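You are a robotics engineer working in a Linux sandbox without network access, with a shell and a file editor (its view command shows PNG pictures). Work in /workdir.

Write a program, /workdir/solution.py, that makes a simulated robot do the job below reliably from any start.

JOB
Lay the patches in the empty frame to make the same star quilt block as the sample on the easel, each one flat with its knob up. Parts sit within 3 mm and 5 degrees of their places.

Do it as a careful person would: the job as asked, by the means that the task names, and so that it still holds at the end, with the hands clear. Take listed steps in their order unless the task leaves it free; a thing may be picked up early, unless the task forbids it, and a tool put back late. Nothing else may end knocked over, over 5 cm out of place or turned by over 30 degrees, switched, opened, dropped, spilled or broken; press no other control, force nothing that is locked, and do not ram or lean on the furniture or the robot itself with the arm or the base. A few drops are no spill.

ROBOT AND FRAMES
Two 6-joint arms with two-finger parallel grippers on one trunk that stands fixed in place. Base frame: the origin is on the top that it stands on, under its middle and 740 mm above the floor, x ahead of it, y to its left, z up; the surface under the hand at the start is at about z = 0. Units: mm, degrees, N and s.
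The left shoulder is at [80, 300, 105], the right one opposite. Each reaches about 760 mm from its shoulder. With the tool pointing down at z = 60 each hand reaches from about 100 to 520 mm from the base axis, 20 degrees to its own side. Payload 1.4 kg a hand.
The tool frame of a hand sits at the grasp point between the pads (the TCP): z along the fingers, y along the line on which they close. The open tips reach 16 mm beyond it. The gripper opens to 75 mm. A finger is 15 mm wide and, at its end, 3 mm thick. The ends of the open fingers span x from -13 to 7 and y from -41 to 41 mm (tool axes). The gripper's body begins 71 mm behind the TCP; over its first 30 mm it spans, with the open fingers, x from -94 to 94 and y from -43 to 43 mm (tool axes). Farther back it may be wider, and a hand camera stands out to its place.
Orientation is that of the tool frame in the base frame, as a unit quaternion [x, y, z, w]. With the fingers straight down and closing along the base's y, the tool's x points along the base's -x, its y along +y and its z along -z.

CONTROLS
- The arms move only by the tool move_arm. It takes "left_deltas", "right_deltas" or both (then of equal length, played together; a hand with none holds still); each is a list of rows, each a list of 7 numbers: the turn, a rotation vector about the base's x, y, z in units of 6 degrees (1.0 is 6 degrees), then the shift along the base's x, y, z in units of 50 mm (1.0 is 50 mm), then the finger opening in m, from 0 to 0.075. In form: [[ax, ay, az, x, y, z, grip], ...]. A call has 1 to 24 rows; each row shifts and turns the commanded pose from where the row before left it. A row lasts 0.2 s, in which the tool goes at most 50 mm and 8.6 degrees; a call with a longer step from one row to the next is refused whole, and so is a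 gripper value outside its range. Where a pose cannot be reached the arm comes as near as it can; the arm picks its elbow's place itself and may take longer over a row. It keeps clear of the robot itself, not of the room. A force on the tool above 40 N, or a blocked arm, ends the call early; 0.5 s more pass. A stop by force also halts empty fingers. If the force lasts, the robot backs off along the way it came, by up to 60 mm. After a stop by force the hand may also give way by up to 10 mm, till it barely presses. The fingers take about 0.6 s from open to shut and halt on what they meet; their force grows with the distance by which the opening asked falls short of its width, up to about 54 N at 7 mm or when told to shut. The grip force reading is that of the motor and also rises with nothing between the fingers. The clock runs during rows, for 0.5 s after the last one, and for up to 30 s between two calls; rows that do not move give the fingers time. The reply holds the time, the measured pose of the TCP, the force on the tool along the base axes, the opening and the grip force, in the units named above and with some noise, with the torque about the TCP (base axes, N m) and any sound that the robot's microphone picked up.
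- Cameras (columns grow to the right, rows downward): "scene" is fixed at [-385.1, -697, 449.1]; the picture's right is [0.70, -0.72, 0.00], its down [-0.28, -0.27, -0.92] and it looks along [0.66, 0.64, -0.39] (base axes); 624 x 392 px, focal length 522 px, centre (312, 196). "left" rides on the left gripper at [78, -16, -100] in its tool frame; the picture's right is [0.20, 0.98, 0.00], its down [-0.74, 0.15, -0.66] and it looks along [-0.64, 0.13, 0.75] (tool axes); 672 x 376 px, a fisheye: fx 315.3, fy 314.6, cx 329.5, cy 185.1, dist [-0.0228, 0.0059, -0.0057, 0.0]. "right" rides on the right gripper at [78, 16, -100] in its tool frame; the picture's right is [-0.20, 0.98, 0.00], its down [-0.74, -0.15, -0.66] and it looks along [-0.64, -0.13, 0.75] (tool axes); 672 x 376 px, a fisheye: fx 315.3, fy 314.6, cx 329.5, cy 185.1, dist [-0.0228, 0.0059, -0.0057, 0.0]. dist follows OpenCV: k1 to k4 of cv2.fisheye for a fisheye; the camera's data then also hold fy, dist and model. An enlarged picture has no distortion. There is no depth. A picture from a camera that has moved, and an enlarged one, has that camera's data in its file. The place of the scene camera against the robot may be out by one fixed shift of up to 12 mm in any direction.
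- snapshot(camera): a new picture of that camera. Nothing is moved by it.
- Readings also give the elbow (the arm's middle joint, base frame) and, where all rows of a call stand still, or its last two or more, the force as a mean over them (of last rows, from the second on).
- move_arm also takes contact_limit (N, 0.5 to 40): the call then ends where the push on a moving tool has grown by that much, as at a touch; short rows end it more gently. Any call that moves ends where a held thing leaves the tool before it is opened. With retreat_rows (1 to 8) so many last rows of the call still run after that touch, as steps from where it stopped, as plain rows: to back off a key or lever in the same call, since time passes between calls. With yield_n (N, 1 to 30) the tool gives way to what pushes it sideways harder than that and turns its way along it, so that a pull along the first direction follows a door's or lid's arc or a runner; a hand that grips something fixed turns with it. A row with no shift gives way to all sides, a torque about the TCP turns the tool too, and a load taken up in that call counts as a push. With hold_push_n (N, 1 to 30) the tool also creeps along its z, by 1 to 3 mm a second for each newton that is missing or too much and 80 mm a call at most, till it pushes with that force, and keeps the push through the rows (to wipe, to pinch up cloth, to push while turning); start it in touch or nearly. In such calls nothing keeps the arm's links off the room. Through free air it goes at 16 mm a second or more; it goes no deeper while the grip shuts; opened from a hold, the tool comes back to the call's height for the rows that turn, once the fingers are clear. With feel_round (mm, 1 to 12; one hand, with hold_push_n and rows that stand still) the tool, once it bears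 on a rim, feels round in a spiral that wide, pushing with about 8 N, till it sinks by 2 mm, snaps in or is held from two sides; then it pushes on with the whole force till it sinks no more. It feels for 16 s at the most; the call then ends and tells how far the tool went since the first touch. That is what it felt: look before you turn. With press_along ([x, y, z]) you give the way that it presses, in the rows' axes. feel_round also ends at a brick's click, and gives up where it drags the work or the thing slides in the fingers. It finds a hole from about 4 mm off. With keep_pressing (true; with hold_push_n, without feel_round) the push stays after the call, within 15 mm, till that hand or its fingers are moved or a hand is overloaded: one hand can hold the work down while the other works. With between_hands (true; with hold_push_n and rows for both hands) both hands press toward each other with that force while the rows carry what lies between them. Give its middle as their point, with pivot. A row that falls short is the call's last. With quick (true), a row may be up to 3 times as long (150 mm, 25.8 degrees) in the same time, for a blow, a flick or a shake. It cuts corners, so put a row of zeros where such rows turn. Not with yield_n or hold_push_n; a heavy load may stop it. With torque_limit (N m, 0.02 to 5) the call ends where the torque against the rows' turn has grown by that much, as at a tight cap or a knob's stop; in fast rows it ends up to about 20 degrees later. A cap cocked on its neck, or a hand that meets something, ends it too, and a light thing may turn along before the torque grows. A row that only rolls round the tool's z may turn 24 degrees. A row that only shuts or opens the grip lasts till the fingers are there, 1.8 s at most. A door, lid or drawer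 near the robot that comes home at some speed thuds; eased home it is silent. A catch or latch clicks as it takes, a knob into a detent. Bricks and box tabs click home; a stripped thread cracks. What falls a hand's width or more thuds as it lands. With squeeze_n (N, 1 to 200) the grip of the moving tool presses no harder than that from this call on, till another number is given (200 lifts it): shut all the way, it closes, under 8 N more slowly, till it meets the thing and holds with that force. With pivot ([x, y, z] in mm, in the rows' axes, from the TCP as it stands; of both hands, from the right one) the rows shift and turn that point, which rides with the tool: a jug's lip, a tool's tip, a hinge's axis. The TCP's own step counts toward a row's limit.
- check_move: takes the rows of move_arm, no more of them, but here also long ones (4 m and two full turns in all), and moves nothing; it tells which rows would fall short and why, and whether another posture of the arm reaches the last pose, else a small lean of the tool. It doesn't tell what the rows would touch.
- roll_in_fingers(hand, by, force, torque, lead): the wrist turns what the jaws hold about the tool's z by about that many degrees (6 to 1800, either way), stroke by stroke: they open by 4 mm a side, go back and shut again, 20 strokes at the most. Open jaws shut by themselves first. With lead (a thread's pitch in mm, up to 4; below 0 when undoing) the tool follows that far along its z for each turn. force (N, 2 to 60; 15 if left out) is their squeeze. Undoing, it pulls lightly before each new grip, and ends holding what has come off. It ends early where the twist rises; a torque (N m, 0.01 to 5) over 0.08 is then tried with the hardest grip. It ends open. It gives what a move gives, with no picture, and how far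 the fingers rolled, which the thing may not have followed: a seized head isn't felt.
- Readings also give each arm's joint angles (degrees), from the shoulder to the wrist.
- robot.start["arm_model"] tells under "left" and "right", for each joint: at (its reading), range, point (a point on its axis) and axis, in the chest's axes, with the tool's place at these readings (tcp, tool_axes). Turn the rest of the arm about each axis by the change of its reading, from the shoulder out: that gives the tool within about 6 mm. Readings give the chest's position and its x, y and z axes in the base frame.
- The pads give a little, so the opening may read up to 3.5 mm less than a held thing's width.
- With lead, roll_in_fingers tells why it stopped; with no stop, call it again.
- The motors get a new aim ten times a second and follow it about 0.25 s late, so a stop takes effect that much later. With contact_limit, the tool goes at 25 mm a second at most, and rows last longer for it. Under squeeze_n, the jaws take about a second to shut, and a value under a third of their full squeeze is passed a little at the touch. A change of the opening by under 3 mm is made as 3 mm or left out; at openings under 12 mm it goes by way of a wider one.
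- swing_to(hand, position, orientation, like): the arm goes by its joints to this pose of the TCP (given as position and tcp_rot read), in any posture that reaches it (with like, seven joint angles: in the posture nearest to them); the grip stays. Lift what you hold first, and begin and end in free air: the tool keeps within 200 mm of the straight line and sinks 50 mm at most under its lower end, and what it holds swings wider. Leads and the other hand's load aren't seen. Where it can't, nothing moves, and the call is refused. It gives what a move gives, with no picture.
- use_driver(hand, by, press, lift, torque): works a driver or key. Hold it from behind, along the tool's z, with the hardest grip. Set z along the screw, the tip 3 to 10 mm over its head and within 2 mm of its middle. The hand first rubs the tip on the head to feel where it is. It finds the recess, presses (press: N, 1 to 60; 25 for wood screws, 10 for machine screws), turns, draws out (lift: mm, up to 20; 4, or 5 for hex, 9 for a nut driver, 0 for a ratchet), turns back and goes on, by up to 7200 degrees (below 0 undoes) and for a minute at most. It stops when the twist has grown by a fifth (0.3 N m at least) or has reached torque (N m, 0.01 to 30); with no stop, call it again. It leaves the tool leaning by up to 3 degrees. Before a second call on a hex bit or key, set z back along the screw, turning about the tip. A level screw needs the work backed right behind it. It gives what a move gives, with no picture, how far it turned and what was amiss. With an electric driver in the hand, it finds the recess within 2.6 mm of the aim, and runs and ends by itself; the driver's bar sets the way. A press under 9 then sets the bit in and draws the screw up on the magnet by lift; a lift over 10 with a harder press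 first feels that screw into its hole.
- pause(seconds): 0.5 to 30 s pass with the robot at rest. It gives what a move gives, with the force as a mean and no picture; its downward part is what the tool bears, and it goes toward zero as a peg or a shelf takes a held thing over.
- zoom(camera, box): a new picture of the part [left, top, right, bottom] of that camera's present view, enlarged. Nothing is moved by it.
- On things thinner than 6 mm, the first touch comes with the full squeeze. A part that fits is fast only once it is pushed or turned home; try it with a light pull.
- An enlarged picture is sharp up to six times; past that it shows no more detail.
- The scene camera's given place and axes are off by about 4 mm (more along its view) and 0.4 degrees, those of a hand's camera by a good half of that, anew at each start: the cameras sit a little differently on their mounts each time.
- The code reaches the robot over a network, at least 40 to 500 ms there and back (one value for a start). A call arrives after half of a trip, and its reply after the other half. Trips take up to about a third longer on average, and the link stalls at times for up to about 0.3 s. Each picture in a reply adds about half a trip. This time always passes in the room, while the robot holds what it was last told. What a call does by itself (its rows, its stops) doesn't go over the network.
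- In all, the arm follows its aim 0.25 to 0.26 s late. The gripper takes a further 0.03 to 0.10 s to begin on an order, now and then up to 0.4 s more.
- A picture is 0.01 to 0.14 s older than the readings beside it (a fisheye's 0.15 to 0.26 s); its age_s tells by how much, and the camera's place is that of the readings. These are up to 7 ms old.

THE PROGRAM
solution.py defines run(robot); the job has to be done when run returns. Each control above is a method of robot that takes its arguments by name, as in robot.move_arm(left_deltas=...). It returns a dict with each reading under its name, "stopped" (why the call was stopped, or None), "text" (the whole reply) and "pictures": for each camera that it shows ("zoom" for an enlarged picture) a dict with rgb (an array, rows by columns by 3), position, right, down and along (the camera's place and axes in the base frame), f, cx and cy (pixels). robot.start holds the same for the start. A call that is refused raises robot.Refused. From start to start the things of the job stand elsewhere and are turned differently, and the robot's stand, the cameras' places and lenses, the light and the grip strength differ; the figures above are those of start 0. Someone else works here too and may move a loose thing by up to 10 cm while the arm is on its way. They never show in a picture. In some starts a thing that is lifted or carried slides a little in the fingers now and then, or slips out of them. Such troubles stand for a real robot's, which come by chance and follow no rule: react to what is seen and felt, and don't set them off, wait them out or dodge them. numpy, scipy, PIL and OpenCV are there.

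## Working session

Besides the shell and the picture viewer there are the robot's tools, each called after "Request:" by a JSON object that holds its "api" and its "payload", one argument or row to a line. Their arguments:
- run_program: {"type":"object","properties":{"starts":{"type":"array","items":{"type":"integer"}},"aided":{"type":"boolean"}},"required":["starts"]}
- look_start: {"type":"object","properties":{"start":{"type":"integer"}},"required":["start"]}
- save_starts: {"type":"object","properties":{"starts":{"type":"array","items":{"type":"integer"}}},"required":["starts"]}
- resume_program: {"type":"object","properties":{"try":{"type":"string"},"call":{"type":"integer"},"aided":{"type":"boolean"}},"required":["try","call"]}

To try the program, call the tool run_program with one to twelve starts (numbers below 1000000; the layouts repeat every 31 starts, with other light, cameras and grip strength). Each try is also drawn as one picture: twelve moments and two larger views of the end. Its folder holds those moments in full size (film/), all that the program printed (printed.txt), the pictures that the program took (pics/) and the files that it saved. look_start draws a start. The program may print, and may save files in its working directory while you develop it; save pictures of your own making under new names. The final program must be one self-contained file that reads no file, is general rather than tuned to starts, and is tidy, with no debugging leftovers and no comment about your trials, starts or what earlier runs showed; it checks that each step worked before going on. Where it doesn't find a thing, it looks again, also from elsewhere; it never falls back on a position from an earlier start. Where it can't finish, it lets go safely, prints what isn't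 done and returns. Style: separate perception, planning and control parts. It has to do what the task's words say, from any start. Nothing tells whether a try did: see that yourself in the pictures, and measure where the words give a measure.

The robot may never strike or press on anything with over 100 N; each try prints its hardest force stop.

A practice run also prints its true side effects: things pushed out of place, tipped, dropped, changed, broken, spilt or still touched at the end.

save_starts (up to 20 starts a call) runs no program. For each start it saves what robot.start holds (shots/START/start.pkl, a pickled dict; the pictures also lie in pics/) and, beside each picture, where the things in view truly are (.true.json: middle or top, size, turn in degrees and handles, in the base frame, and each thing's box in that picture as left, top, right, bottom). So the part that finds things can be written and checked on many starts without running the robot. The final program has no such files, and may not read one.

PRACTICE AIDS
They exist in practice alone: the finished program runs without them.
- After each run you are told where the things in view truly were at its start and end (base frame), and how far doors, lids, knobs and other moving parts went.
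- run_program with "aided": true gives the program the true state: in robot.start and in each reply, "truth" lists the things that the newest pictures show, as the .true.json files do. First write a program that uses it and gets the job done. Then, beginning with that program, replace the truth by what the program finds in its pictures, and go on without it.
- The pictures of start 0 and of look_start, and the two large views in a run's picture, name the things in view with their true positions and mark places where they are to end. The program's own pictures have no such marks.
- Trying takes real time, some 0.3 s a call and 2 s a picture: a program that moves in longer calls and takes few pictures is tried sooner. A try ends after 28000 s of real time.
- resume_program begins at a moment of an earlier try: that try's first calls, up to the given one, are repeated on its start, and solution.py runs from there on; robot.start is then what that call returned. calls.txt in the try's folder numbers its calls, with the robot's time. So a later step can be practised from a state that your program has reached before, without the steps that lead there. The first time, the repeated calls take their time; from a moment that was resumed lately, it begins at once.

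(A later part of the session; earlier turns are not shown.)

```bash
cd /workdir && cat src/d_find.py src/e_plan.py
```

```text
# ======================================================================================
# Perception: finding things, and calibrating the arms on them
# ======================================================================================

@dataclass(eq=False)
class Sighting:
    """A thing as one picture shows it, kept in the camera's axes."""
    picture: Picture
    kind: str
    in_camera: np.ndarray
    root: np.ndarray          # turns a step of that pose into standard deviations
    thing: Thing = None

    @classmethod
    def of(cls, picture, kind, found):
        ray = found.pose[:3, 3] - picture.eye
        bias = doubt(0.4, 0.4, 0.3, 0.2) if kind == "frame" else doubt(
            0.5, 0.5, 2.0, 1.0, ray, 0.02 * np.linalg.norm(ray))
        spread = np.linalg.inv(found.information + 1e-6 * np.eye(6)) + bias
        root = np.linalg.inv(np.linalg.cholesky(spread)) @ np.kron(np.eye(2), picture.pose[:3, :3])
        return cls(picture, kind, inverse(picture.pose) @ found.pose, root)

    @property
    def range(self):
        return np.linalg.norm(self.in_camera[:3, 3])

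    @property
    def on_table(self):
        """The level pose on the table that lies on this line of sight."""
        pose, eye = self.picture.pose @ self.in_camera, self.picture.eye
        top = apply(pose, [0, 0, THICKNESS])
        place = eye + (top - eye) * (eye[2] - THICKNESS) / max(eye[2] - top[2], 1.0)
        return flat_pose(place[0], place[1], yaw_of(pose))


def hull_of(points):
    return cv2.convexHull(np.asarray(points, np.float32))[:, 0]


def middle_of(hull):
    moments = cv2.moments(hull)
    return np.array([moments["m10"], moments["m01"]]) / max(moments["m00"], 1e-6)


def match_outline(blob, kind, eye):
    """The overlap and pose with which a patch best casts this outline on the plane of its top."""
    shape, middle, best = SHAPES[kind], middle_of(blob), (0.0, None)
    shrink = (eye[2] - THICKNESS) / (eye[2] - 0.3 * THICKNESS)
    for yaw in np.arange(0, shape.period, 6 * DEG):
        top = shape.outline @ rot([0, 0, yaw])[:2, :2].T + middle
        hull = hull_of(np.vstack([top, eye[:2] + (top - eye[:2]) * shrink]))
        area, offset = cv2.contourArea(hull), middle_of(hull) - middle
        scale = np.sqrt(cv2.contourArea(blob) / area)
        if not 0.72 < scale < 1.35:
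            continue
        sized = np.float32((blob - middle) / scale + middle + offset)
        shared = cv2.intersectConvexConvex(hull, sized)[0] / area
        if best[0] < shared <= 1:
            best = shared, flat_pose(*(middle - offset), yaw)
    return best


def patch_blobs(picture, reach, step=1.25):
    """Convex outlines of patch-coloured spots on the table, with the kinds that they may be."""
    ahead = picture.pose[:2, 2] / max(np.hypot(*picture.pose[:2, 2]), 1e-6)
    middle = picture.eye[:2] + 0.25 * reach * ahead
    colours, shown = picture.from_above(flat_pose(*middle, 0, THICKNESS), 0.85 * reach, step)
    light = np.where(shown, colours[..., 0] + 16, 255).astype(np.uint8)
    window = np.ones((int(50 / step), int(50 / step)), np.uint8)
    bright = light > 1.2 * cv2.morphologyEx(light, cv2.MORPH_OPEN, window)
    masks = {kind: picture.has_colour(colours, kind) for kind in COUNTS}
    masks["large"] &= bright
    layers = [(masks[kind], [kind]) for kind in COUNTS]
    layers.append((bright | picture.has_colour(colours, "any"), list(COUNTS)))
    for mask, kinds in layers:
        mask = cv2.morphologyEx(np.uint8(mask & shown), cv2.MORPH_CLOSE, np.ones((3, 3), np.uint8))
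        mask = cv2.morphologyEx(mask, cv2.MORPH_OPEN, np.ones((2, 2), np.uint8))
        for contour in cv2.findContours(mask, cv2.RETR_EXTERNAL, cv2.CHAIN_APPROX_SIMPLE)[0]:
            hull = hull_of(contour[:, 0] * step + middle - 0.85 * reach)
            if 500 < cv2.contourArea(hull) < 17000 and (
                    np.linalg.norm(middle_of(hull) - picture.eye[:2]) < reach):
                yield hull, kinds


def looks_like(picture, patch, others=(), knob=True):
    """Whether the face has the colour of its kind and a knob stands on it."""
    face = picture.colours_at(apply(patch.pose, patch.shape.face), [patch, *others])
    least = 0.2 if patch.shape is POINT else 0.35
    if picture.has_colour(face, patch.kind, faint=True).sum() < max(least * len(face), 4):
        return False
    wood = picture.colours_at(apply(patch.pose, at_height(circle(2.5), KNOB_TOP - 4)))
    return not knob or picture.has_colour(wood, "knob", faint=True).sum() > max(len(wood) / 2, 2)


def find_patches(picture, reach=340.0, tilt=4.0):
    """Sightings of all loose patches within reach of the camera's foot."""
    sightings = []
    for blob, kinds in patch_blobs(picture, reach):
        if any(cv2.pointPolygonTest(blob, tuple(s.on_table[:2, 3]), False) > 0 for s in sightings):
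            continue
        fits = []
        for kind in kinds:
            shared, pose = match_outline(blob, kind, picture.eye)
            if shared > 0.8 and looks_like(picture, Thing(kind, pose), knob=False):
                ray = pose[:3, 3] - picture.eye
                spread = doubt(2.0, 1.0, tilt, 6.0, ray, 0.015 * tilt * np.linalg.norm(ray))
                found = fit(picture, Thing(kind, pose), spread)
                if found and found.support > 0.75 and found.shown > 0.7 and looks_like(
                        picture, Thing(kind, found.pose)):
                    fits.append((kind, found))
        if fits:
            sightings.append(Sighting.of(picture, *max(fits, key=lambda pair: pair[1].support)))
    return sightings


def is_same(thing, kind, pose, gate):
    turned = abs(wrap(yaw_of(pose) - yaw_of(thing.pose), thing.shape.period))
    return thing.kind == kind and distance(thing.pose, pose) < gate and turned < 20 * DEG


def group(sightings, gate):
    """Tell which sightings show the same thing; the gate is a share of their range."""
    things = []
    for sighting in sorted(sightings, key=lambda s: s.range):
        pose = sighting.on_table
        same = [t for t in things if is_same(t, sighting.kind, pose, gate * sighting.range)]
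        if not same:
            same = [Thing(sighting.kind, pose)]
            things += same
        sighting.thing = min(same, key=lambda t: distance(t.pose, pose))
    return things


def adjust(arms, things, sightings, rounds=5):
    """Fit the arms' errors, each picture's own play and the things' places to all sightings."""
    pictures = list(dict.fromkeys(s.picture for s in sightings))
    play = np.r_[[0.9] * 3, [0.25 * DEG] * 3]
    sizes, places = [], {}
    for owners, size in ((arms, Kinematics.ERROR_SIZES), (pictures, play), (things, [1e3] * 3)):
        for owner in owners:
            places[owner] = slice(len(sizes), len(sizes) + len(size))
            sizes += list(size)
    values, stiffness = np.zeros(len(sizes)), 1 / np.square(sizes)
    for arm in arms:
        values[places[arm]] = arm.errors
    for round_ in range(rounds):
        by_errors = {}
        for picture in pictures:
            picture.recalibrate()
            by_errors[picture] = np.array([
                difference(picture.arm.camera_pose(picture.joints, picture.read,
                                                   picture.arm.errors + step), picture.pose)
                for step in np.eye(len(Kinematics.ERROR_SIZES)) * 1e-3]).T * 1e3
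            picture.pose = nudged(picture.pose, values[places[picture]])
        normal, pull = np.diag(stiffness), -stiffness * values
        for s in sightings:
            seen, pose = s.picture.pose @ s.in_camera, s.thing.pose
            turn = yaw_of(seen) - yaw_of(pose)
            pose = pose @ flat_pose(0, 0, turn - wrap(turn, s.thing.shape.period))
            whiten = s.root @ np.kron(np.eye(2), s.picture.pose[:3, :3].T)
            by_camera = -np.eye(6)
            by_camera[:3, 3:] = -np.cross(np.eye(3), seen[:3, 3] - s.picture.eye).T
            slopes = np.zeros((6, len(sizes)))
            slopes[:, places[s.thing]] = whiten[:, [0, 1, 5]]
            slopes[:, places[s.picture]] = whiten @ by_camera
            slopes[:, places[s.picture.arm]] = whiten @ by_camera @ by_errors[s.picture]
            miss = whiten @ difference(seen, pose)
            weight = 1 / (1 + miss @ miss / (12 + 400 / 5 ** round_))
            normal += weight * slopes.T @ slopes
            pull += weight * slopes.T @ miss
        step = np.linalg.solve(normal, pull)
        values += step
        for arm in arms:
            arm.errors = values[places[arm]].copy()
        for thing in things:
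            x, y, yaw = step[places[thing]]
            thing.pose, values[places[thing]] = nudged(thing.pose, np.array([x, y, 0, 0, 0, yaw])), 0
    for picture in pictures:
        picture.recalibrate()
        picture.pose = nudged(picture.pose, values[places[picture]])


MAP = flat_pose(250, 0, 0)
MAP_HALF, MAP_STEP = 800.0, 4.0


def table_views(pictures, z, reach):
    """For each picture, its colours on the map of the table and where they count."""
    places = grid(MAP_HALF, MAP_STEP) + MAP[:2, 3]
    for picture in pictures:
        colours, shown = picture.from_above(raised(MAP, z), MAP_HALF, MAP_STEP)
        near = np.linalg.norm(places - picture.eye[:2], axis=1).reshape(shown.shape) < reach
        yield picture, colours, shown & near


def find_frame(pictures):
    """The rough pose of the brown square with a pale inside, or None."""
    votes = brown = pale = 0
    for picture, colours, shown in table_views(pictures, RAIL_TOP, 380):
        votes = votes + shown
        brown = brown + (shown & picture.has_colour(colours, "frame"))
        pale = pale + (shown & picture.has_colour(colours, "large"))
    brown, pale = (np.float32(count / np.maximum(votes, 1)) for count in (brown, pale))
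    points, best = grid(172, MAP_STEP), (0.35, None)
    for yaw in np.arange(-45, 45, 3) * DEG:
        ring = abs(points @ rot([0, 0, yaw])[:2, :2]).max(1).reshape(int(len(points) ** 0.5), -1)
        rails, inside = (ring > INNER) & (ring < OUTER), ring < INNER - 5
        beyond = (ring > OUTER + 5) & (ring < OUTER + 14)
        score = cv2.filter2D(brown, -1, np.float32(rails / rails.sum() - beyond / beyond.sum() / 2))
        score -= 1 - cv2.filter2D(pale, -1, np.float32(inside / inside.sum()))
        _, top, _, place = cv2.minMaxLoc(score)
        if top > best[0]:
            best = top, flat_pose(*(np.array(place) * MAP_STEP - MAP_HALF + MAP[:2, 3]), yaw)
    return best[1]


def chart(arms, pictures):
    """Calibrate the arms on the pictures; give the frame (or None) and the loose patches."""
    for tilt, gates in ((4.0, (0.22, 0.14, 0.08)), (1.0, (0.08, 0.06))):
        sightings = [s for picture in pictures for s in find_patches(picture, tilt=tilt)]
        for gate in gates:
            chosen = [s for s in sightings if gate < 0.2 or s.range < 290]
            adjust(arms, group(chosen, gate), chosen)
            for picture in set(pictures) - {s.picture for s in chosen}:
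                picture.recalibrate()
    frame = Thing("frame", find_frame(pictures))
    if frame.pose is None:
        frame = None
    for picture in pictures if frame else ():
        if distance(picture.pose, frame.pose) < 380:
            found = fit(picture, frame, doubt(3.5, 3.0, 1.0, 1.5))
            if found and found.support > 0.8 and found.shown > 0.35:
                sightings.append(Sighting.of(picture, "frame", found))
    things = group(sightings, 0.07)
    adjust(arms, things, sightings)
    things.sort(key=lambda thing: -sum(1 / s.range for s in sightings if s.thing is thing))
    frame = next((thing for thing in things if thing.kind == "frame"), None)
    patches = []
    for thing in things:
        alike = sum(patch.kind == thing.kind for patch in patches)
        if alike < COUNTS.get(thing.kind, 0) and all(
                distance(thing.pose, patch.pose) > 25 for patch in patches):
            patches.append(thing)
    return frame, patches


def red_squares(picture):
    """Poses of the red squares in a picture, with x toward their upper side."""
    red = np.uint8(picture.has_colour(picture.lab, "centre") & (picture.hidden == 0))
    red = cv2.morphologyEx(red, cv2.MORPH_OPEN, np.ones((3, 3), np.uint8))
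    lens = np.array([[picture.focal, 0, picture.centre[0]], [0, picture.focal, picture.centre[1]],
                     [0, 0, 1]])
    for contour in cv2.findContours(red, cv2.RETR_EXTERNAL, cv2.CHAIN_APPROX_SIMPLE)[0]:
        hull = cv2.convexHull(contour)
        corners = cv2.approxPolyDP(hull, 0.05 * cv2.arcLength(hull, True), True)
        if cv2.contourArea(hull) < 500 or len(corners) != 4:
            continue
        model = at_height(SHAPES["centre"].outline, THICKNESS)
        _, turns, places, _ = cv2.solvePnPGeneric(model, np.float64(corners[::-1]), lens, None,
                                                  flags=cv2.SOLVEPNP_IPPE)
        for turn, place in zip(turns, places):
            pose = picture.pose @ pose_of(rot(turn), place[:, 0])
            quarters = [pose @ flat_pose(0, 0, k * np.pi / 2) for k in range(4)]
            yield max(quarters, key=lambda quarter: quarter[2, 0])


def read_sample(picture):
    """The sample's pose and the kind of patch at each place, None where unclear; or None."""
    best = None
    for pose in red_squares(picture):
        if not (20 * DEG < tilt_of(pose) < 100 * DEG and pose[2, 3] > 50):
            continue
        pose, kinds = pose @ flat_pose(0, 0, 0, -FLOOR), []
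        for kind, place in star_places():
            patch = Thing(kind or "blue", pose @ place)
            face = patch.shape.face[outside_by(patch.shape.outline, patch.shape.face) < -4]
            colours = picture.colours_at(apply(patch.pose, face), [patch])
            blue, green, own = (picture.has_colour(colours, name, faint=True).sum() / len(face)
                                for name in ("blue", "green", kind or "any"))
            kinds.append(kind if kind and own > 0.3 else None if kind else
                         "blue" if blue > 0.08 + 4 * green else
                         "green" if green > 0.08 + 4 * blue else None)
        if kinds.count(None) < (best[1].count(None) if best else 9):
            best = pose, kinds
    return best


def bare_table(pictures, patches):
    """Where on the map the table is bare, or will be once these patches are taken."""
    votes = plain = 0
    for picture, colours, shown in table_views(pictures, 0, 300):
        grey = shown & (np.linalg.norm(picture.tints(colours), axis=-1) < 0.13)
        if grey.any():
            light = colours[..., 0] + 16
            votes, plain = votes + shown, plain + (grey & (light < 1.45 * np.median(light[grey])))
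    bare = cv2.medianBlur(np.uint8(plain > 0.5 * votes), 5)
    for patch in patches:
        place = ((patch.pose[:2, 3] - MAP[:2, 3] + MAP_HALF) / MAP_STEP).round().astype(int)
        cv2.circle(bare, place.tolist(), int((patch.shape.radius + 12) / MAP_STEP), 1, -1)
    return bare

# ======================================================================================
# Planning
# ======================================================================================

GRIP_YAWS = np.arange(0, 360, 5) * DEG
GRIP_LEANS = np.arange(-20, 36, 5) * DEG
PINCH = np.array([1.0, 0.0, 11.0])     # where the middle of a knob lies between the pads
FINGERTIP = np.array([[7.0, 0, 16], [-3, 0, 16], [-13, 0, 6]])
HAND_POINTS = np.array([[x, side * y, z] for side in (-1, 0, 1) for x, y, z in (
    (-30, 35, -35), (8, 35, -35), (-45, 50, -65), (20, 50, -65), (-45, 50, -100), (20, 50, -100),
    (-35, 35, -160), (94, 30, -80), (94, 30, -115))], float)


def grip_pose(yaw, lean):
    """The tool in the axes of the patch that it takes, with the fingertips just over the face."""
    turn = tool_turn(yaw, lean)
    place = -turn @ PINCH
    place[2] = THICKNESS + 2.5 - (FINGERTIP @ turn[2]).min()
    return pose_of(turn, place)


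GRIPS = np.array([[grip_pose(yaw, lean) for lean in GRIP_LEANS] for yaw in GRIP_YAWS])


def grip_costs(arm, pose, precise=False):
    """How awkward each of GRIPS is on a patch at this pose; infinite where it can't be used."""
    tools = pose @ GRIPS
    lifted = tools.copy()
    lifted[..., 2, 3] += 22 if precise else 8
    room = np.minimum(*(arm.room(arm.solve(t) - arm.errors[:6]) for t in (tools, lifted))) / DEG
    points = np.einsum("...ij,pj->...pi", tools[..., :3, :3], HAND_POINTS) + tools[..., None, :3, 3]
    x, y, z = np.moveaxis(points, -1, 0)
    trunk = np.hypot(x, y) - np.where(z < 65, 50, 36)
    shoulders = np.hypot(x - arm.base[0], abs(y) - abs(arm.base[1])) - 55
    clear = np.minimum(np.minimum(trunk, shoulders), z - pose[2, 3] - KNOB_TOP).min(-1)
    cost = (np.maximum(14 - room, 0) / 6) ** 2 + (np.maximum(25 - clear, 0) / 12) ** 2
    cost += (GRIP_LEANS / DEG / (7 if precise else 16)) ** 2
    return np.where((room > 2.0) & (clear > 3.0), cost, np.inf)


@dataclass(eq=False)
class Place:
    """A place of the block; its pose and that of the patch laid there are in the frame's axes."""
    kind: str
    pose: np.ndarray
    laid: np.ndarray = None

    def error(self, pose=None):
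        """Shift and turn from this place to a pose, by default that of its patch."""
        pose = self.laid if pose is None else pose
        turn = wrap(yaw_of(pose) - yaw_of(self.pose), SHAPES[self.kind].period)
        return distance(pose, self.pose), abs(turn)


@dataclass(eq=False)
class Move:
    """One arm carrying one patch, to its place or to a spot from which it is taken anew."""
    cost: float
    arm: Kinematics
    patch: Thing
    grip: np.ndarray
    goal: np.ndarray
    place: Place = None


def turned(costs, steps):
    """The grip costs on the same patch turned by so many steps of GRIP_YAWS."""
    return np.roll(costs, -steps, axis=0)


class Planner:
    """Chooses which arm takes which patch by which grip, with a stop on the way where needed."""

    RELAY_COST = 9.0

    def __init__(self, arms):
        self.arms = arms
        self.failures = []

    def avoid(self, arm, tool):
        self.failures.append((arm, tool))

    def costs(self, arm, pose, precise=False):
        costs, tools = grip_costs(arm, pose, precise), pose @ GRIPS
        for failed_arm, tool in self.failures:
            if failed_arm is arm and distance(tool, pose) < 30:
                likeness_ = (tools[..., :3, :3] * tool[:3, :3]).sum((-1, -2))
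                costs = costs + 12 * np.exp((likeness_ - 3) / (25 * DEG) ** 2)
        return costs

    def endings(self, arm, frame, places):
        """Each way for a patch to end at one of the places, with the costs of its grips."""
        for place in places:
            costs, period = self.costs(arm, frame.pose @ place.pose, True), SHAPES[place.kind].period
            for yaw in np.arange(0, 2 * np.pi - 0.1, period):
                steps = round(yaw / GRIP_YAWS[1])
                yield place, place.pose @ flat_pose(0, 0, yaw), turned(costs, steps)

    def choose(self, frame, patches, places, spots):
        """The next move toward laying one of the patches, or None; spots(kind) are free spots."""
        endings = {arm: list(self.endings(arm, frame, places)) for arm in self.arms}
        picks = {(arm, patch): self.costs(arm, patch.pose) for arm in self.arms for patch in patches}
        moves = []
        for (arm, patch), pick in picks.items():
            for place, goal, lay in endings[arm]:
                if place.kind == patch.kind:
                    moves.append(self.cheapest(pick + lay, arm, patch, goal, place))
        if min(move.cost for move in moves) > self.RELAY_COST:
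            for kind in {patch.kind for patch in patches}:
                lays = {arm: np.min([lay for place, _, lay in endings[arm] if place.kind == kind], 0)
                        for arm in self.arms}
                own = {key: pick for key, pick in picks.items() if key[1].kind == kind}
                moves += self.relays(own, lays, spots(kind))
        best = min(moves, key=lambda move: move.cost)
        return best if np.isfinite(best.cost) else None

    def relays(self, picks, lays, spots):
        for spot in spots:
            level = {arm: self.costs(arm, flat_pose(*spot, 0)) for arm in self.arms}
            for steps in range(0, len(GRIP_YAWS), 3):
                there = {arm: turned(costs, steps) for arm, costs in level.items()}
                onward = self.RELAY_COST + min((there[arm] + lays[arm]).min() for arm in self.arms)
                for (arm, patch), pick in picks.items() if np.isfinite(onward) else ():
                    way = distance(patch.pose, flat_pose(*spot, 0)) / 300
                    yield self.cheapest(pick + there[arm] + onward + way, arm, patch,
                                        flat_pose(*spot, GRIP_YAWS[steps]))

    @staticmethod
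    def cheapest(costs, arm, patch, goal, place=None):
        index = np.unravel_index(costs.argmin(), costs.shape)
        return Move(costs[index], arm, patch, GRIPS[index], goal, place)


def footprint(thing):
    return apply(thing.pose, at_height(thing.shape.outline, 0))[:, :2]


def gap_between(one, other):
    """The width of the gap between two convex outlines; below zero where they overlap."""
    gaps = []
    for first, second in ((one, other), (other, one)):
        starts, _, normals = sides(first)
        gaps.append((second @ normals.T - (starts * normals).sum(1)).min(0).max())
    return max(gaps)


def roomiest(patch, neighbours):
    """The pose near the patch's own that is farthest from its neighbours, and its least gap."""
    outlines = [footprint(other) for other in neighbours]
    outlines = [outline for outline in outlines if gap_between(footprint(patch), outline) < 6]

    def moved(step):
        return nudged(patch.pose, np.array([step[0], step[1], 0, 0, 0, step[2] * DEG]))

    def gaps(step):
        outline = footprint(Thing(patch.kind, moved(step)))
        return np.array([6.0] + [gap_between(outline, other) for other in outlines])

    def tightness(step):
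        return np.log(np.exp(-4 * gaps(step)).sum()) / 4 + 0.06 * step @ step

    best = minimize(tightness, np.zeros(3), method="Nelder-Mead",
                    options={"initial_simplex": np.eye(4, 3) * 0.7, "xatol": 0.02}).x
    return moved(best), gaps(best).min()


def free_spots(bare, arms, things, kind):
    """Spots of bare table, clear of the robot and of these things, that take such a patch."""
    radius = SHAPES[kind].radius
    room = cv2.distanceTransform(np.uint8(bare), cv2.DIST_L2, 5)[::8, ::8].ravel() * MAP_STEP
    spots = (grid(MAP_HALF, 8 * MAP_STEP) + MAP[:2, 3])[room > radius + 15]
    spots = spots[spots[:, 0] > arms[0].base[0] + 60 + radius]
    spots = spots[np.min([np.linalg.norm(spots - arm.base, axis=1) for arm in arms], 0) < 430]
    for thing in things:
        spots = spots[outside_by(footprint(thing), spots) > radius + 14]
    return spots
```

```bash
cd /workdir && cat src/f_control.py src/g_job.py
```

```text
# ======================================================================================
# Control
# ======================================================================================

WIDE, MIDDLE, NEAR = [60, 0, 600, 300], [90, 0, 570, 300], [190, 0, 470, 260]
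CRUISE_HEIGHT, CRUISE_RADIUS = 90.0, 400.0
SQUEEZE = 25.0


class Trouble(Exception):
    """A step did not work out; the job looks again and carries on."""


class Arm(Kinematics):
    """Moves one hand. Poses given to it are true ones; aim and reading are the motors' own."""

    def __init__(self, robot, hand):
        super().__init__(robot.start, hand)
        self.robot, self.hand = robot, hand
        self.take_readings(robot.start)
        self.aim, self.grip = self.reading, 75.0
        self.lag = np.zeros(6)
        self.mounts = []

    def take_readings(self, reply):
        turn = Rotation.from_quat(reply[self.hand + "_tcp_rot"]).as_matrix()
        self.reading = pose_of(turn, reply[self.hand + "_position"])
        self.opening = reply[self.hand + "_grip_width"]

    @property
    def pose(self):
        return self.correction(self.solve(self.reading)) @ self.reading

    def send(self, aims, **options):
        """Play these aims, one to a row."""
        for first in range(0, len(aims), 24):
            rows, aim = [], self.aim
            for target in aims[first:first + 24]:
                step = difference(target, aim)
                step[:3] = step[:3].round(1)
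                aim = nudged(aim, step)
                rows.append([*(step[3:] / (6 * DEG)), *(step[:3] / 50), self.grip / 1000])
            try:
                reply = self.robot.move_arm(**{self.hand + "_deltas": rows}, **options)
            except self.robot.Refused as refusal:
                raise Trouble(f"a move was refused: {refusal}") from None
            self.take_readings(reply)
            self.aim = aim
            #D note('send', self.hand, len(rows), difference(self.reading, aim) * UN, self.opening, reply['stopped'], [k for k in reply if 'reach' in k or 'sound' in k])
            if reply["stopped"] or any("out of reach" in key for key in reply):
                #D note(reply['text'])
                self.aim = self.reading
                raise Trouble(f"the {self.hand} arm stopped: {reply['stopped'] or 'out of reach'}")

    def follow(self, waypoints, speed):
        """Pass through these aims on arcs about the arm's axis, at so many mm a row."""
        aims, here = [], self.to_polar(self.aim)
        for there in map(self.to_polar, waypoints):
            change = abs(there - here)
            length = np.linalg.norm([change[0] * max(here[1], there[1]), change[1], change[2]])
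            turn = change[0] + np.linalg.norm(change[3:])
            count = int(max(length / speed, turn / (6.5 * DEG))) + 1
            aims += [self.eased(self.from_polar(here + (there - here) * (k + 1) / count))
                     for k in range(count)]
            here = there
        self.send(aims + aims[-1:])

    def go(self, *poses, speed=30.0):
        self.follow([nudged(self.reading_for(pose), self.lag) for pose in poses], speed)

    def travel(self, pose):
        """Go to a pose over the top of everything that lies on the table."""
        start, goal = self.to_polar(self.pose), self.to_polar(pose)
        way = []
        for end in (start, goal):
            high = np.r_[end[:2], max(end[2], CRUISE_HEIGHT), end[3:]]
            way.append([high, np.r_[end[0], np.clip(end[1], 170, CRUISE_RADIUS), high[2:]]])
        if distance(self.pose, pose) < 100:
            way = [way[0][:1], way[1][:1]]
        self.go(*map(self.from_polar, way[0] + way[1][::-1]), pose)

    def come_down(self, pose, drop, press=0.0):
        """Come down on a pose from above, which leaves the joints' friction the same each time."""
        self.go(raised(pose, drop), raised(pose, -press), speed=4.0)

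    def settle(self, pose, within, drop=7.0):
        """Come down on a pose in free air until the readings agree with it."""
        for _ in range(4):
            self.come_down(pose, drop)
            miss = difference(self.eased(self.reading_for(pose)), self.reading)
            #D note('settle', miss * UN)
            if np.linalg.norm(miss[:3]) > 15:
                raise Trouble(f"the {self.hand} arm does not get to its goal")
            self.lag = np.clip(self.lag + 0.8 * miss, -LAG_LIMIT, LAG_LIMIT)
            if np.linalg.norm(miss * MISS_WEIGHTS) < within:
                break

    def rise(self, by):
        self.follow([raised(self.aim, by)], 6.0)

    def set_grip(self, opening):
        self.grip = opening
        self.send([self.aim] * 3, squeeze_n=SQUEEZE)

    def look(self, box):
        shot = self.robot.zoom(camera=self.hand, box=box)["pictures"]["zoom"]
        return Picture(shot, self, self.reading, self.opening)


LAG_LIMIT = np.r_[5.0, 5.0, 14.0, [2.5 * DEG] * 3]
MISS_WEIGHTS = np.r_[1.0, 1.0, 0.3, 15.0, 15.0, 35.0]

# ======================================================================================
# The job
# ======================================================================================

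# Viewpoints about an arm's own axis: azimuth, radius, height, roll and lean.
SURVEY = [(0, 300, 130, 0, 0), (-15, 370, 120, -70, 0), (-35, 360, 170, 0, 20),
          (-65, 260, 130, -60, 0), (-30, 190, 125, 0, 0), (30, 190, 125, 0, 0),
          (65, 230, 130, 75, 0), (42, 340, 165, 0, 18), (25, 340, 120, 70, 0),
          (5, 330, 190, 0, 22)]
CLOSER_LOOKS = [(-20, 400, 130, -20, 15), (-50, 380, 120, 0, 8), (-85, 260, 130, 0, 0),
                (-60, 170, 120, -90, 0), (0, 180, 120, 90, 0), (60, 170, 120, 60, 0),
                (55, 330, 125, -30, 0), (30, 380, 125, 0, 10), (0, 300, 130, -45, 0)]
SAMPLE_LOOKS = [(azimuth, 330, 190, 0, 25) for azimuth in (30, -25, 55, 5, -45)]
PARKED = (-50, 210, 130, 0, 0)
STAGES = (("corner",), ("large",), ("blue", "green"), ("centre",))


class Job:
    def __init__(self, robot):
        self.arms = [Arm(robot, hand) for hand in HANDS]
        self.planner = Planner(self.arms)
        self.frame, self.loose, self.places, self.bare = None, [], [], None
        self.busy = None

    def use(self, arm):
        """Let one arm work, with the other out of its way."""
        if self.busy not in (None, arm):
            self.busy.travel(self.busy.polar(*PARKED))
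        self.busy = arm

    def view(self, arm, viewpoint, box=WIDE):
        self.use(arm)
        arm.grip = 20.0
        arm.travel(arm.polar(*viewpoint))
        return arm.look(box)

    def laid(self, frame_pose, but=None):
        return [Thing(place.kind, frame_pose @ place.laid) for place in self.places
                if place.laid is not None and place is not but]

    # ---- looking round ----

    def survey(self):
        pictures = []
        for viewpoints in (SURVEY, CLOSER_LOOKS):
            pictures += [self.view(arm, point) for arm in self.arms for point in viewpoints]
            self.frame, self.loose = chart(self.arms, pictures)
            #D note('chart', len(self.loose), self.frame and self.frame.pose[:2, 3], [a.errors for a in self.arms]); keep('chart', self.frame, self.loose, [a.errors for a in self.arms], [p.pose for p in pictures])
            if self.frame and len(self.loose) == sum(COUNTS.values()):
                break
        if self.frame is None:
            raise Trouble("the empty frame was not found")
        self.frame.pose = flat_pose(*self.frame.pose[:2, 3], wrap(yaw_of(self.frame.pose), np.pi / 2))
        self.bare = bare_table(pictures, self.loose)

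    def study_sample(self):
        """Read which colour each point of the star has."""
        for arm in sorted(self.arms, key=lambda arm: abs(arm.base[1] - self.frame.pose[1, 3])):
            for viewpoint in SAMPLE_LOOKS:
                seen = read_sample(self.view(arm, viewpoint, [110, 0, 550, 376]))
                #D note('sample', viewpoint, seen and (seen[0][:3, 3], seen[0][:3, 2], ''.join((k or '?')[0] for k in seen[1])))
                if seen and all(seen[1].count(kind) == count for kind, count in COUNTS.items()):
                    self.places = [Place(kind, pose) for kind, (_, pose) in zip(seen[1], star_places())]
                    return
        raise Trouble("the sample could not be read")

    def sight_frame(self, picture, guess=None, but=None):
        """The frame's pose as this picture shows it."""
        pose = self.frame.pose if guess is None else guess
        spread = doubt(2.5, 2.5, 0.6, 0.7) if guess is None else doubt(0.8, 0.8, 0.25, 0.25)
        found = fit(picture, Thing("frame", pose), spread, self.laid(pose, but))
        #D note('frame', found and (difference(found.pose, self.frame.pose) * UN, found.support, found.shown, np.sqrt(np.diag(found.spread)) * UN))
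        if not found or found.support < 0.6:
            raise Trouble("the frame is not where it was")
        #D show(picture, Thing('frame', found.pose))
        return found.pose

    # ---- taking and carrying ----

    def take(self, move):
        """Grip the patch by its knob and lift it; gives its pose in the tool's axes."""
        arm, patch = move.arm, move.patch
        self.use(arm)
        arm.grip = 30.0
        arm.travel(raised(patch.pose @ move.grip, 24))
        picture = arm.look(NEAR)
        found = fit(picture, patch, doubt(3.5, 2.0, 0.8, 4.0))
        #D note('pick', found and (difference(found.pose, patch.pose) * UN, found.support, found.shown))
        if not found or found.support < 0.7 or not looks_like(picture, Thing(patch.kind, found.pose)):
            raise Trouble(f"the {patch.kind} patch is not where it was")
        #D show(picture, Thing(patch.kind, found.pose))
        pose = levelled(found.pose, found.pose[2, 3])
        arm.settle(raised(pose @ move.grip, 16), 2.0)
        arm.come_down(pose @ move.grip, 16)
        in_hand = inverse(arm.pose) @ pose
        arm.set_grip(0.0)
        if not 8 < arm.opening < 15:
            raise Trouble("the fingers missed the knob")
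        self.loose.remove(patch)
        arm.rise(14)
        picture = arm.look(NEAR)
        found = fit(picture, Thing(patch.kind, picture.tool @ in_hand), doubt(2.0, 1.5, 1.5, 4.0))
        #D note('held', found and (difference(inverse(picture.tool) @ found.pose, inverse(move.grip)) * UN, found.support, found.shown, np.sqrt(np.diag(found.spread)) * UN))
        if not found or found.support < 0.6:
            raise Trouble("the patch is not in the hand")
        #D show(picture, Thing(patch.kind, found.pose))
        return Held(arm, patch.kind, inverse(picture.pose) @ found.pose, inverse(picture.tool) @ found.pose)

    def set_aside(self, held, pose):
        arm = held.arm
        arm.travel(held.tool_for(raised(pose, 14)))
        arm.come_down(held.tool_for(pose), 14, press=2.5)
        self.loose.append(Thing(held.kind, levelled(arm.pose @ held.in_tool, 0)))
        arm.set_grip(24.0)
        arm.rise(25)

    # ---- laying ----

    def targets(self, move):
        """Where in the frame to lower the patch, and how far to slide it on from there."""
        place, goal = move.place, move.goal
        if place.kind in ("corner", "large"):
            outward = np.r_[np.sign(goal[:2, 3].round()), 0]
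            return shifted(goal, -1.8 * outward), 5.5 * outward
        neighbours = self.laid(np.eye(4), but=place)
        if place.kind != "centre" and self.places[0].laid is None:
            neighbours.append(Thing("centre", self.places[0].pose))
        target, gap = roomiest(Thing(place.kind, goal), neighbours)
        #D note('target', difference(target, goal) * UN, gap)
        return target, np.zeros(3)

    def glance(self, held, place, guess=None):
        """The frame's pose, and the held patch in the frame's axes."""
        picture = held.arm.look(MIDDLE)
        patch = held.update(picture)
        picture.hide(apply(patch.pose, np.vstack([patch.shape.corners, patch.shape.knob])))
        frame = self.sight_frame(picture, guess, place)
        return frame, inverse(frame) @ patch.pose

    def lay(self, held, move):
        arm, place = held.arm, move.place
        target, slide = self.targets(move)
        arm.travel(held.tool_for(self.frame.pose @ raised(target, 26)))
        frame, now = self.glance(held, place)
        for attempt in range(6):
            for _ in range(3):
                arm.settle(held.tool_for(frame @ raised(target, 11)), 1.2 if slide.any() else 0.5)
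                frame, now = self.glance(held, place, frame)
                miss = difference(raised(target, 11), now)
                #D note('hover', miss * UN)
                if np.linalg.norm(miss * MISS_WEIGHTS) < (1.5 if slide.any() else 0.7):
                    break
            arm.follow([raised(arm.aim, -(now[2, 3] - FLOOR) - 2.0)], 3.0)
            #D frame, now = self.glance(held, place, frame); note('down', difference(target, now) * UN)
            if slide.any():
                push = frame[:3, :3] @ slide
                arm.follow([shifted(arm.aim, push), shifted(arm.aim, 0.6 * push)], 2.0)
            frame, now = self.glance(held, place, frame)
            #D note('seated', difference(now, move.goal) * UN)
            if now[2, 3] < FLOOR + 2.0 and tilt_of(now) < 3 * DEG:
                break
            arm.rise(14)
        else:
            raise Trouble(f"the {place.kind} patch does not go in")
        arm.set_grip(23.0)
        place.laid = levelled(now, FLOOR)
        arm.rise(26)
        picture = arm.look(MIDDLE)
        frame = self.sight_frame(picture, frame)
        found = fit(picture, Thing(place.kind, frame @ place.laid), doubt(1.0, 0.3, 0.2, 1.5), self.laid(frame, place))
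        #D note('laid', found and (difference(inverse(frame) @ found.pose, move.goal) * UN, found.support, found.shown)); found and show(picture, Thing(place.kind, found.pose))
        #D note('truth', truth_in_frame(place))
        if found and found.support > 0.5:
            place.laid = levelled(inverse(frame) @ found.pose, FLOOR)

    def spots(self, kind):
        return free_spots(self.bare, self.arms, [self.frame, *self.loose], kind)

    def work(self):
        self.survey()
        self.study_sample()
        for kinds in STAGES:
            while places := [p for p in self.places if p.kind in kinds and p.laid is None]:
                patches = [patch for patch in self.loose if patch.kind in kinds]
                move = self.planner.choose(self.frame, patches, places, self.spots)
                #D note('MOVE', move.patch.kind, move.arm.hand, move.cost, move.patch.pose[:2, 3], move.goal[:2, 3], 'lay' if move.place else 'relay', 'lean', np.arcsin(-move.grip[2, 0]) / DEG)
                held = self.take(move)
                if move.place:
                    self.lay(held, move)
                else:
                    self.set_aside(held, move.goal)
        self.use(object())


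@dataclass
class Held:
    """A patch in the fingers."""
    arm: Arm
    kind: str
    in_camera: np.ndarray
    in_tool: np.ndarray

    def tool_for(self, pose):
        return pose @ inverse(self.in_tool)

    def update(self, picture):
        patch = Thing(self.kind, picture.pose @ self.in_camera)
        found = fit(picture, patch, doubt(0.8, 0.8, 1.0, 1.5))
        #D note('inhand', found and (difference(found.pose, patch.pose) * UN, found.support, found.shown)); show(picture, patch)
        self.in_tool = inverse(picture.tool) @ patch.pose
        return patch


def run(robot):
    #D robot = record(robot)
    job = Job(robot)
    try:
        job.work()
    except Trouble as trouble:
        print("Not done:", trouble)
    #D finish()
```

```bash
cd /workdir && cat dev/lib.py dev/rec.py dev/build.py dev/t15.py dev/t10.py
```

```text
import pickle,glob,cv2,numpy as np,sys,os,time
np.set_printoptions(suppress=True,precision=2,linewidth=200)
for _f in sorted(glob.glob('/workdir/src/[a-z]_*.py')): exec(compile(open(_f).read(),_f,'exec'))
def tool_of(r,h): return pose_of(Rotation.from_quat(r[h+'_tcp_rot']).as_matrix(),r[h+'_position'])
def load_survey(s):
    d=f'/workdir/runs/010_start{s}'; model,chest,log=pickle.load(open(d+'/log.pkl','rb'))
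    arms={h:Kinematics({'arm_model':model,'chest position':chest},h) for h in HANDS}
    pics=[];truth={}
    for (h,q,p,tr,tool),f in zip(log,sorted(glob.glob(d+'/pics/*zoom.png'))):
        p=dict(p,rgb=cv2.imread(f)[...,::-1]); P=Picture(p,arms[h],tool,20); P.rgb=p['rgb']; pics.append(P)
        for t in (tr if isinstance(tr,list) else list(tr.values())[0] if tr else []): truth[(t['name'],tuple(t['centre']))]=t
    return arms,pics,list(truth.values())
def load_old(run,s=14):
    st=pickle.load(open(f'/workdir/shots/{s}/start.pkl','rb')); arm=Kinematics(st,'right')
    pics=[];last=None
    for name,k,r,cmd in pickle.load(open(f'/workdir/runs/{run}/log.pkl','rb')):
        if 'right_position' in r: last=r
        if name=='zoom':
            p=r['pictures']['zoom']; P=Picture(p,arm,tool_of(last,'right'),last['right_grip_width']); P.rgb=p['rgb']; P.truth=r.get('truth'); pics.append(P)
    return arm,pics
def draw(P,things,im=None,k=1,col=(255,0,255)):
    if im is None:
        im=cv2.resize(np.ascontiguousarray(P.rgb[...,::-1]),None,fx=k,fy=k,interpolation=cv2.INTER_CUBIC)
        cs,_=cv2.findContours(cv2.resize(P.hidden,None,fx=k,fy=k,interpolation=0),cv2.RETR_LIST,cv2.CHAIN_APPROX_SIMPLE); cv2.drawContours(im,cs,-1,(0,255,255),1)
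    for t in things:
        e=Edges(P,t,[o for o in things if o is not t])
        for p,r in zip(e.pixels,e.role): cv2.circle(im,tuple((((p+.5)*k-.5)*16).astype(int)),12,col if r!=FOOT else (255,255,0),-1,cv2.LINE_AA,4)
        if t.kind!='frame':
            for p in P.project(apply(t.pose,at_height(circle(KNOB_RADIUS,16),KNOB_TOP))): cv2.circle(im,tuple((((p+.5)*k-.5)*16).astype(int)),10,(0,255,0),-1,cv2.LINE_AA,4)
    return im
def sheet(ims,cols,name='/workdir/dev/t.jpg'):
    ims=list(ims)
    while len(ims)%cols: ims.append(ims[0]*0)
    cv2.imwrite(name,np.vstack([np.hstack(ims[i:i+cols]) for i in range(0,len(ims),cols)]),[1,92])
def label(im,t): return cv2.putText(im,str(t),(4,20),0,.6,(0,255,255),2)
KIND={'centre patch':'centre','corner patch':'corner','large triangle patch':'large','blue point patch':'blue','green point patch':'green','empty frame':'frame'}
def true_candidates(t):
    """true poses (knob origin) that a truth entry may mean"""
    k=KIND.get(t['name'])
    if k is None: return k,[]
    x,y,z=t['centre']; yaw=t['yaw']*DEG; z0=t['foot_top_z'][0]
    if k in('centre','corner','frame'): return k,[flat_pose(x,y,yaw,z0)]
    off={'large':(0,-3.6)}.get(k,(-8.6,-8.6)); n=2 if k=='large' else 4
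    return k,[flat_pose(x,y,yaw+i*2*np.pi/n,z0)@flat_pose(*off,0) for i in range(n)]
def true_error(thing,truth):
    best=None
    for t in truth:
        k,c=true_candidates(t)
        if k!=thing.kind: continue
        for T in c:
            dy=wrap(yaw_of(thing.pose)-yaw_of(T),thing.shape.period)/DEG
            e=np.r_[thing.pose[:3,3]-T[:3,3],dy]
            if best is None or np.linalg.norm(e)<np.linalg.norm(best): best=e
    return best
def load_chart(s):
    arms,pics,truth=load_survey(s)
    E,poses,fr,pa=pickle.load(open(f'/workdir/dev/chart{s}.pkl','rb'))
    for a,e in zip(arms.values(),E): a.errors=e
    for P,T in zip(pics,poses): P.pose=T
    return arms,pics,truth,(None if fr is None else Thing('frame',fr)),[Thing(*p) for p in pa]
def mosaic(pics,things,step=2.,z=4):
    g=grid(800,step)+MAP[:2,3]; n=int(len(g)**.5); best=np.full((n,n),520.); im=np.zeros((n,n,3),np.float32)
    for P in pics:
        c,sh=P.from_above(raised(MAP,z),800,step); d=np.linalg.norm(g-P.eye[:2],axis=1).reshape(n,n)
        sh&=P.to_camera(at_height(g,0))[:,2].reshape(n,n)>10
        m=sh&(d<best); best[m]=d[m]; im[m]=c[m]
    im=np.ascontiguousarray((cv2.cvtColor(im,cv2.COLOR_LAB2BGR)**.8*255).astype(np.uint8))
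    for t in things:
        p=(apply(t.pose,at_height(t.shape.outline,0))[:,:2]-MAP[:2,3]+800)/step
        cv2.polylines(im,[(p*16).astype(np.int32)],True,(255,0,255),1,cv2.LINE_AA,4)
    return np.ascontiguousarray(im.transpose(1,0,2)[::-1,::-1][int(300/step):int(1150/step)])

# ---------------- development only ----------------
import pickle, time
UN = np.r_[1, 1, 1, [1 / DEG] * 3]
np.set_printoptions(suppress=True, precision=1, linewidth=220, legacy='1.25')
DEV = dict(pics=[], keep=[], shows=[], truth=None, t=0, calls=0, file=None)
def note(*a):
    if DEV['file'] is None: DEV['file'] = open('notes.txt', 'w')
    def f(v):
        if isinstance(v, (float, np.floating)): return f'{v:.2f}'
        if isinstance(v, (tuple, list)): return '(' + ' '.join(map(f, v)) + ')'
        return str(v)
    print(f"[{DEV['calls']} p{len(DEV['pics']) - 1} {DEV['t']:.0f}s]", *map(f, a), file=DEV['file'], flush=True)
def keep(name, *a):
    def plain(v):
        if isinstance(v, Thing): return (v.kind, v.pose.copy())
        if isinstance(v, list): return [plain(x) for x in v]
        return v
    DEV['keep'].append((name, len(DEV['pics']) - 1, *map(plain, a))); finish()
def show(picture, thing): DEV['shows'].append((picture.number, thing.kind, inverse(picture.pose) @ thing.pose))
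def truth_in_frame(place):
    T = DEV['truth'] or []
    return [(t['name'][:2], t['centre'], t['yaw'], t['tilt']) for t in T if 'patch' in t['name'] and (t['centre'][2] > 12 or t['tilt']) and t not in DEV.setdefault('told', []) and not DEV['told'].append(t)]
_init = Picture.__init__
def _picture(self, shot, arm, tool, opening):
    _init(self, shot, arm, tool, opening); self.number = len(DEV['pics'])
    DEV['pics'].append(dict(shot={k: v for k, v in shot.items() if k != 'rgb'}, hand=arm.hand, tool=tool, opening=opening, errors=arm.errors.copy(), truth=DEV['truth'], call=DEV['calls']))
    if self.number % 10 == 0: finish()
Picture.__init__ = _picture
def finish(): pickle.dump({k: v for k, v in DEV.items() if k != 'file'}, open('dev.pkl', 'wb'))
def record(robot):
    DEV['start'] = {k: v for k, v in robot.start.items() if k != 'pictures'}
    class R:
        def __getattr__(self, name):
            v = getattr(robot, name)
            if name in ('start', 'Refused'): return v
            def call(**k):
                r = v(**k); DEV['calls'] += 1; DEV['t'] = r.get('time_s', DEV['t'])
                if r.get('truth'): DEV['truth'] = r['truth']
                return r
            return call
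    return R()
import glob,re,sys
mode=sys.argv[1] if len(sys.argv)>1 else 'dev'
s='\n'.join(open(f).read().rstrip('\n')+'\n' for f in sorted(glob.glob('/workdir/src/[a-z]_*.py')))
if mode=='final': s=re.sub(r'(?m)^ *#D .*\n','',s)
else:
    s=re.sub(r'(?m)^( *)#D ',r'\1',s)+open('/workdir/dev/rec.py').read()
    for f in sys.argv[2:]: s+='\n'+open(f).read()
compile(s,'solution.py','exec'); open('/workdir/solution.py','w').write(s); print(len(s.splitlines()),'lines')
exec(open('dev/lib.py').read())
for s in map(int,sys.argv[1:]):
    arms,pics,truth,frame,loose=load_chart(s); A=list(arms.values())
    bare=bare_table(pics,loose); frame.pose=flat_pose(*frame.pose[:2,3],wrap(yaw_of(frame.pose),np.pi/2))
    places=[Place(k or ('green' if i%4==3 else 'blue'),p) for i,(k,p) in enumerate(star_places())]
    pl=Planner(A); t=time.time(); out=[]
    for kinds in STAGES:
        while (P:=[p for p in places if p.kind in kinds and p.laid is None]) and (Q:=[p for p in loose if p.kind in kinds]):
            m=pl.choose(frame,Q,P,lambda k:free_spots(bare,A,[frame,*loose],k))
            if m is None: print('NO PLAN',[q.pose[:2,3] for q in Q]); break
            out.append(f"{m.patch.kind[:2]}{m.arm.hand[0].upper()}{'' if m.place else '*'} {m.cost:.0f}/{np.arcsin(-m.grip[2,0])/DEG:.0f}")
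            if m.place: m.place.laid=m.goal; loose.remove(m.patch)
            else: m.patch.pose=m.goal
            if len(out)>40: break
    print(s,round(time.time()-t),len(free_spots(bare,A,[frame],'large')),' '.join(out))
exec(open('dev/lib.py').read())
for s in map(int,sys.argv[1:]):
    arms,pics,truth=load_survey(s); t=time.time()
    frame,patches=chart(list(arms.values()),pics)
    print('start',s,len(patches),round(time.time()-t),'s frame',frame and (frame.pose[:2,3],round(yaw_of(frame.pose)/DEG,1),true_error(frame,truth)))
    for a in arms.values(): print('  ',a.errors[:10]/DEG,a.errors[10:13],a.errors[13:]/DEG)
    print('  ',[(p.kind[:2],*true_error(p,truth)[[0,1,3]].round().astype(int).tolist()) for p in patches])
    pickle.dump(([a.errors for a in arms.values()],[P.pose for P in pics],frame and frame.pose,[(p.kind,p.pose) for p in patches]),open(f'dev/chart{s}.pkl','wb'))
```

```bash
cd /workdir && sed -i 's|^    pics=\[\];truth={}$|    for h in HANDS: arms[h].hand=h\n    pics=[];truth={}|' dev/lib.py && python3 dev/t15.py 14 13 4 11 1 20; python3 dev/build.py
```

```text
14 2 148 coR 0/-0 coR 0/-0 coR 0/-0 coR 1/-5 laR 0/-0 laR 0/-0 laR 0/-0 laL* 10/-0 laR 0/-0 grR 0/-0 grR 0/-0 blR 0/-0 blR 0/-0 grR 0/-0 grR 1/-0 blR 8/-15 blR 9/-15 ceR 2/-5
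13 1 175 coL 0/-0 coL 0/-0 coL 0/-0 coR 0/-0 laR 0/-0 laR 0/-0 laR 0/-0 laL 0/-0 grL 0/-0 blL 0/-0 grL 0/-0 blL 0/-0 blR 0/-0 blR 0/-0 grR 0/-0 grR 0/-0 ceL 0/-0
4 4 165 coL 0/-0 coL 0/-0 coR 0/-0 coR 7/-15 laL 0/-0 laR 0/-0 laR 0/-0 laR 0/-0 grL 0/-0 grL 0/-0 blL 0/-0 blR 0/-0 blR 0/-0 grR 0/-0 grR 1/-5 blL* 10/-0 blR 0/-0 ceL 0/-0
NO PLAN [array([ 141.18, -345.68])]
11 7 118 coR 0/-0 coR 0/-0 coR 1/-0 laR 0/-0 laR 0/-0 laR 0/-0 laL* 13/-15 laR 0/-0 grR 0/-0 blR 0/-0 blR 0/-0 grR 0/-0 blR 0/-0 grR 0/-0 grL* 9/-0 grR 0/-0 ceR 1/-5
1 1 140 coL 0/-0 coL 0/-0 coL 0/-0 coL 0/-0 laL 0/-0 laL 0/-0 laL 0/-0 laR 2/-0 blL 0/-0 grL 0/-0 grL 0/-0 grL 0/-0 blL 0/-0 blL 0/-0 grL 2/5 blR 3/-10 ceL 0/-0
20 1 115 coR 0/-0 coR 0/-0 coR 0/-0 coR 0/-0 laR 0/-0 laR 0/-0 laR 0/-0 laR 4/-10 grR 0/-0 grR 0/-0 blR 0/-0 grR 0/-0 blR 0/-0 blR 0/-0 grR 0/-0 blR 3/-0 ceR 1/-5
1487 lines
```

Request:
{"api": "look_start", "payload": {
  "start": 14
}}

```text
time_s: 0.0
left_position: [396.5, 296.9, 113.0]
left_tcp_rot: [0.0, 1.0, -0.002, -0.013]
left_force: [-0.6, -0.2, -0.4]
left_ft_torque: [-0.01, -0.01, 0.01]
left_grip_width: 74.9
left_grasp_force: 0.1
left_joint angles: [0.4, 25.8, 0.0, 75.9, 79.8, 89.8, 0.4]
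left_elbow: [195.2, 299.1, 342.9]
right_position: [397.7, -297.1, 119.6]
right_tcp_rot: [0.001, 1.0, 0.002, -0.015]
right_force: [0.0, 0.4, 0.2]
right_ft_torque: [0.0, 0.01, -0.02]
right_grip_width: 74.9
right_grasp_force: 0.1
right_joint angles: [0.3, 26.4, 0.0, 73.6, 81.8, 89.8, 0.5]
right_elbow: [197.1, -299.2, 342.0]
chest position: [-0.0, -0.1, 105.2]
chest axes: [[1.0, 0.0, 0.0], [0.0, 1.0, 0.0], [0.0, 0.0, 1.0]]
pictures: runs/011_start14/pics/000_scene.png, runs/011_start14/pics/000_right.png, runs/011_start14/pics/000_left.png
```

View /workdir/runs/011_start14/pics/000_scene.png

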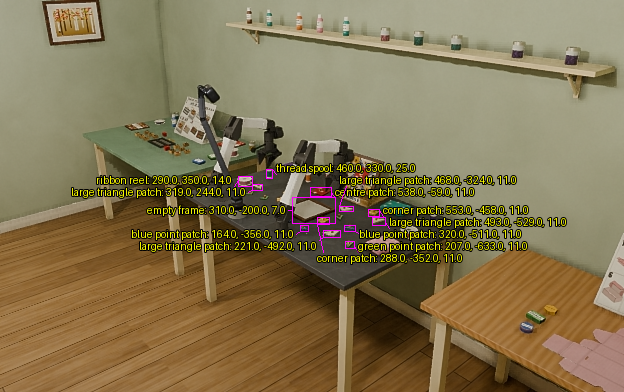

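Request:
{"api": "run_program", "payload": {
  "starts": [14],
  "aided": true
}}

```text
start 14: the program ran to its end; ended at 317 s after 181 calls; force stops 0; side effects: qb goose3 is still touched; picture: runs/012_start14/film.png
truly, at the start (base frame, mm): centre patch middle [538.0, -59.0, 11.0], turned -170.0 degrees; blue point patch middle [320.0, -511.0, 11.0], turned 160.0 degrees; blue point patch middle [164.0, -356.0, 11.0], turned -58.0 degrees; green point patch middle [207.0, -633.0, 11.0], turned 154.0 degrees; green point patch middle [381.0, -392.0, 11.0], turned 167.0 degrees; large triangle patch middle [319.0, 244.0, 11.0], turned 92.0 degrees; large triangle patch middle [221.0, -492.0, 11.0], turned -27.0 degrees; large triangle patch middle [493.0, -529.0, 11.0], turned 175.0 degrees; large triangle patch middle [468.0, -324.0, 11.0], turned -73.0 degrees; corner patch middle [288.0, -352.0, 11.0], turned -79.0 degrees; corner patch middle [291.0, -3.0, 11.0], turned 138.0 degrees; corner patch middle [388.0, 55.0, 11.0], turned -165.0 degrees; corner patch middle [553.0, -458.0, 11.0], turned 16.0 degrees; thread spool middle [460.0, 330.0, 25.0], turned -90.0 degrees; ribbon reel middle [290.0, 350.0, 14.0], turned -90.0 degrees; empty frame middle [310.0, -200.0, 7.0], turned -90.0 degrees
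truly, at the end (base frame, mm): centre patch middle [538.0, -59.0, 11.0], turned -170.0 degrees; blue point patch middle [134.0, -58.0, 11.0], turned -23.0 degrees; blue point patch middle [320.0, -511.0, 11.0], turned 160.0 degrees; blue point patch middle [145.0, -227.0, 11.0], turned 64.0 degrees; blue point patch middle [164.0, -356.0, 11.0], turned -58.0 degrees; green point patch middle [207.0, -633.0, 11.0], turned 154.0 degrees; green point patch middle [239.0, 87.0, 11.0], turned -56.0 degrees; green point patch middle [215.0, 198.0, 11.0], turned -46.0 degrees; large triangle patch middle [319.0, 244.0, 11.0], turned 92.0 degrees; large triangle patch middle [221.0, -492.0, 11.0], turned -27.0 degrees; large triangle patch middle [493.0, -529.0, 11.0], turned 175.0 degrees; large triangle patch middle [377.0, -199.0, 28.0], turned -91.0 degrees; corner patch middle [245.0, -267.0, 19.0], turned 90.0 degrees; corner patch middle [378.0, -135.0, 19.0], turned 91.0 degrees; corner patch middle [245.0, -133.0, 19.0], turned -90.0 degrees; corner patch middle [375.0, -266.0, 19.0], turned -90.0 degrees
Not done: the large patch does not go in
```

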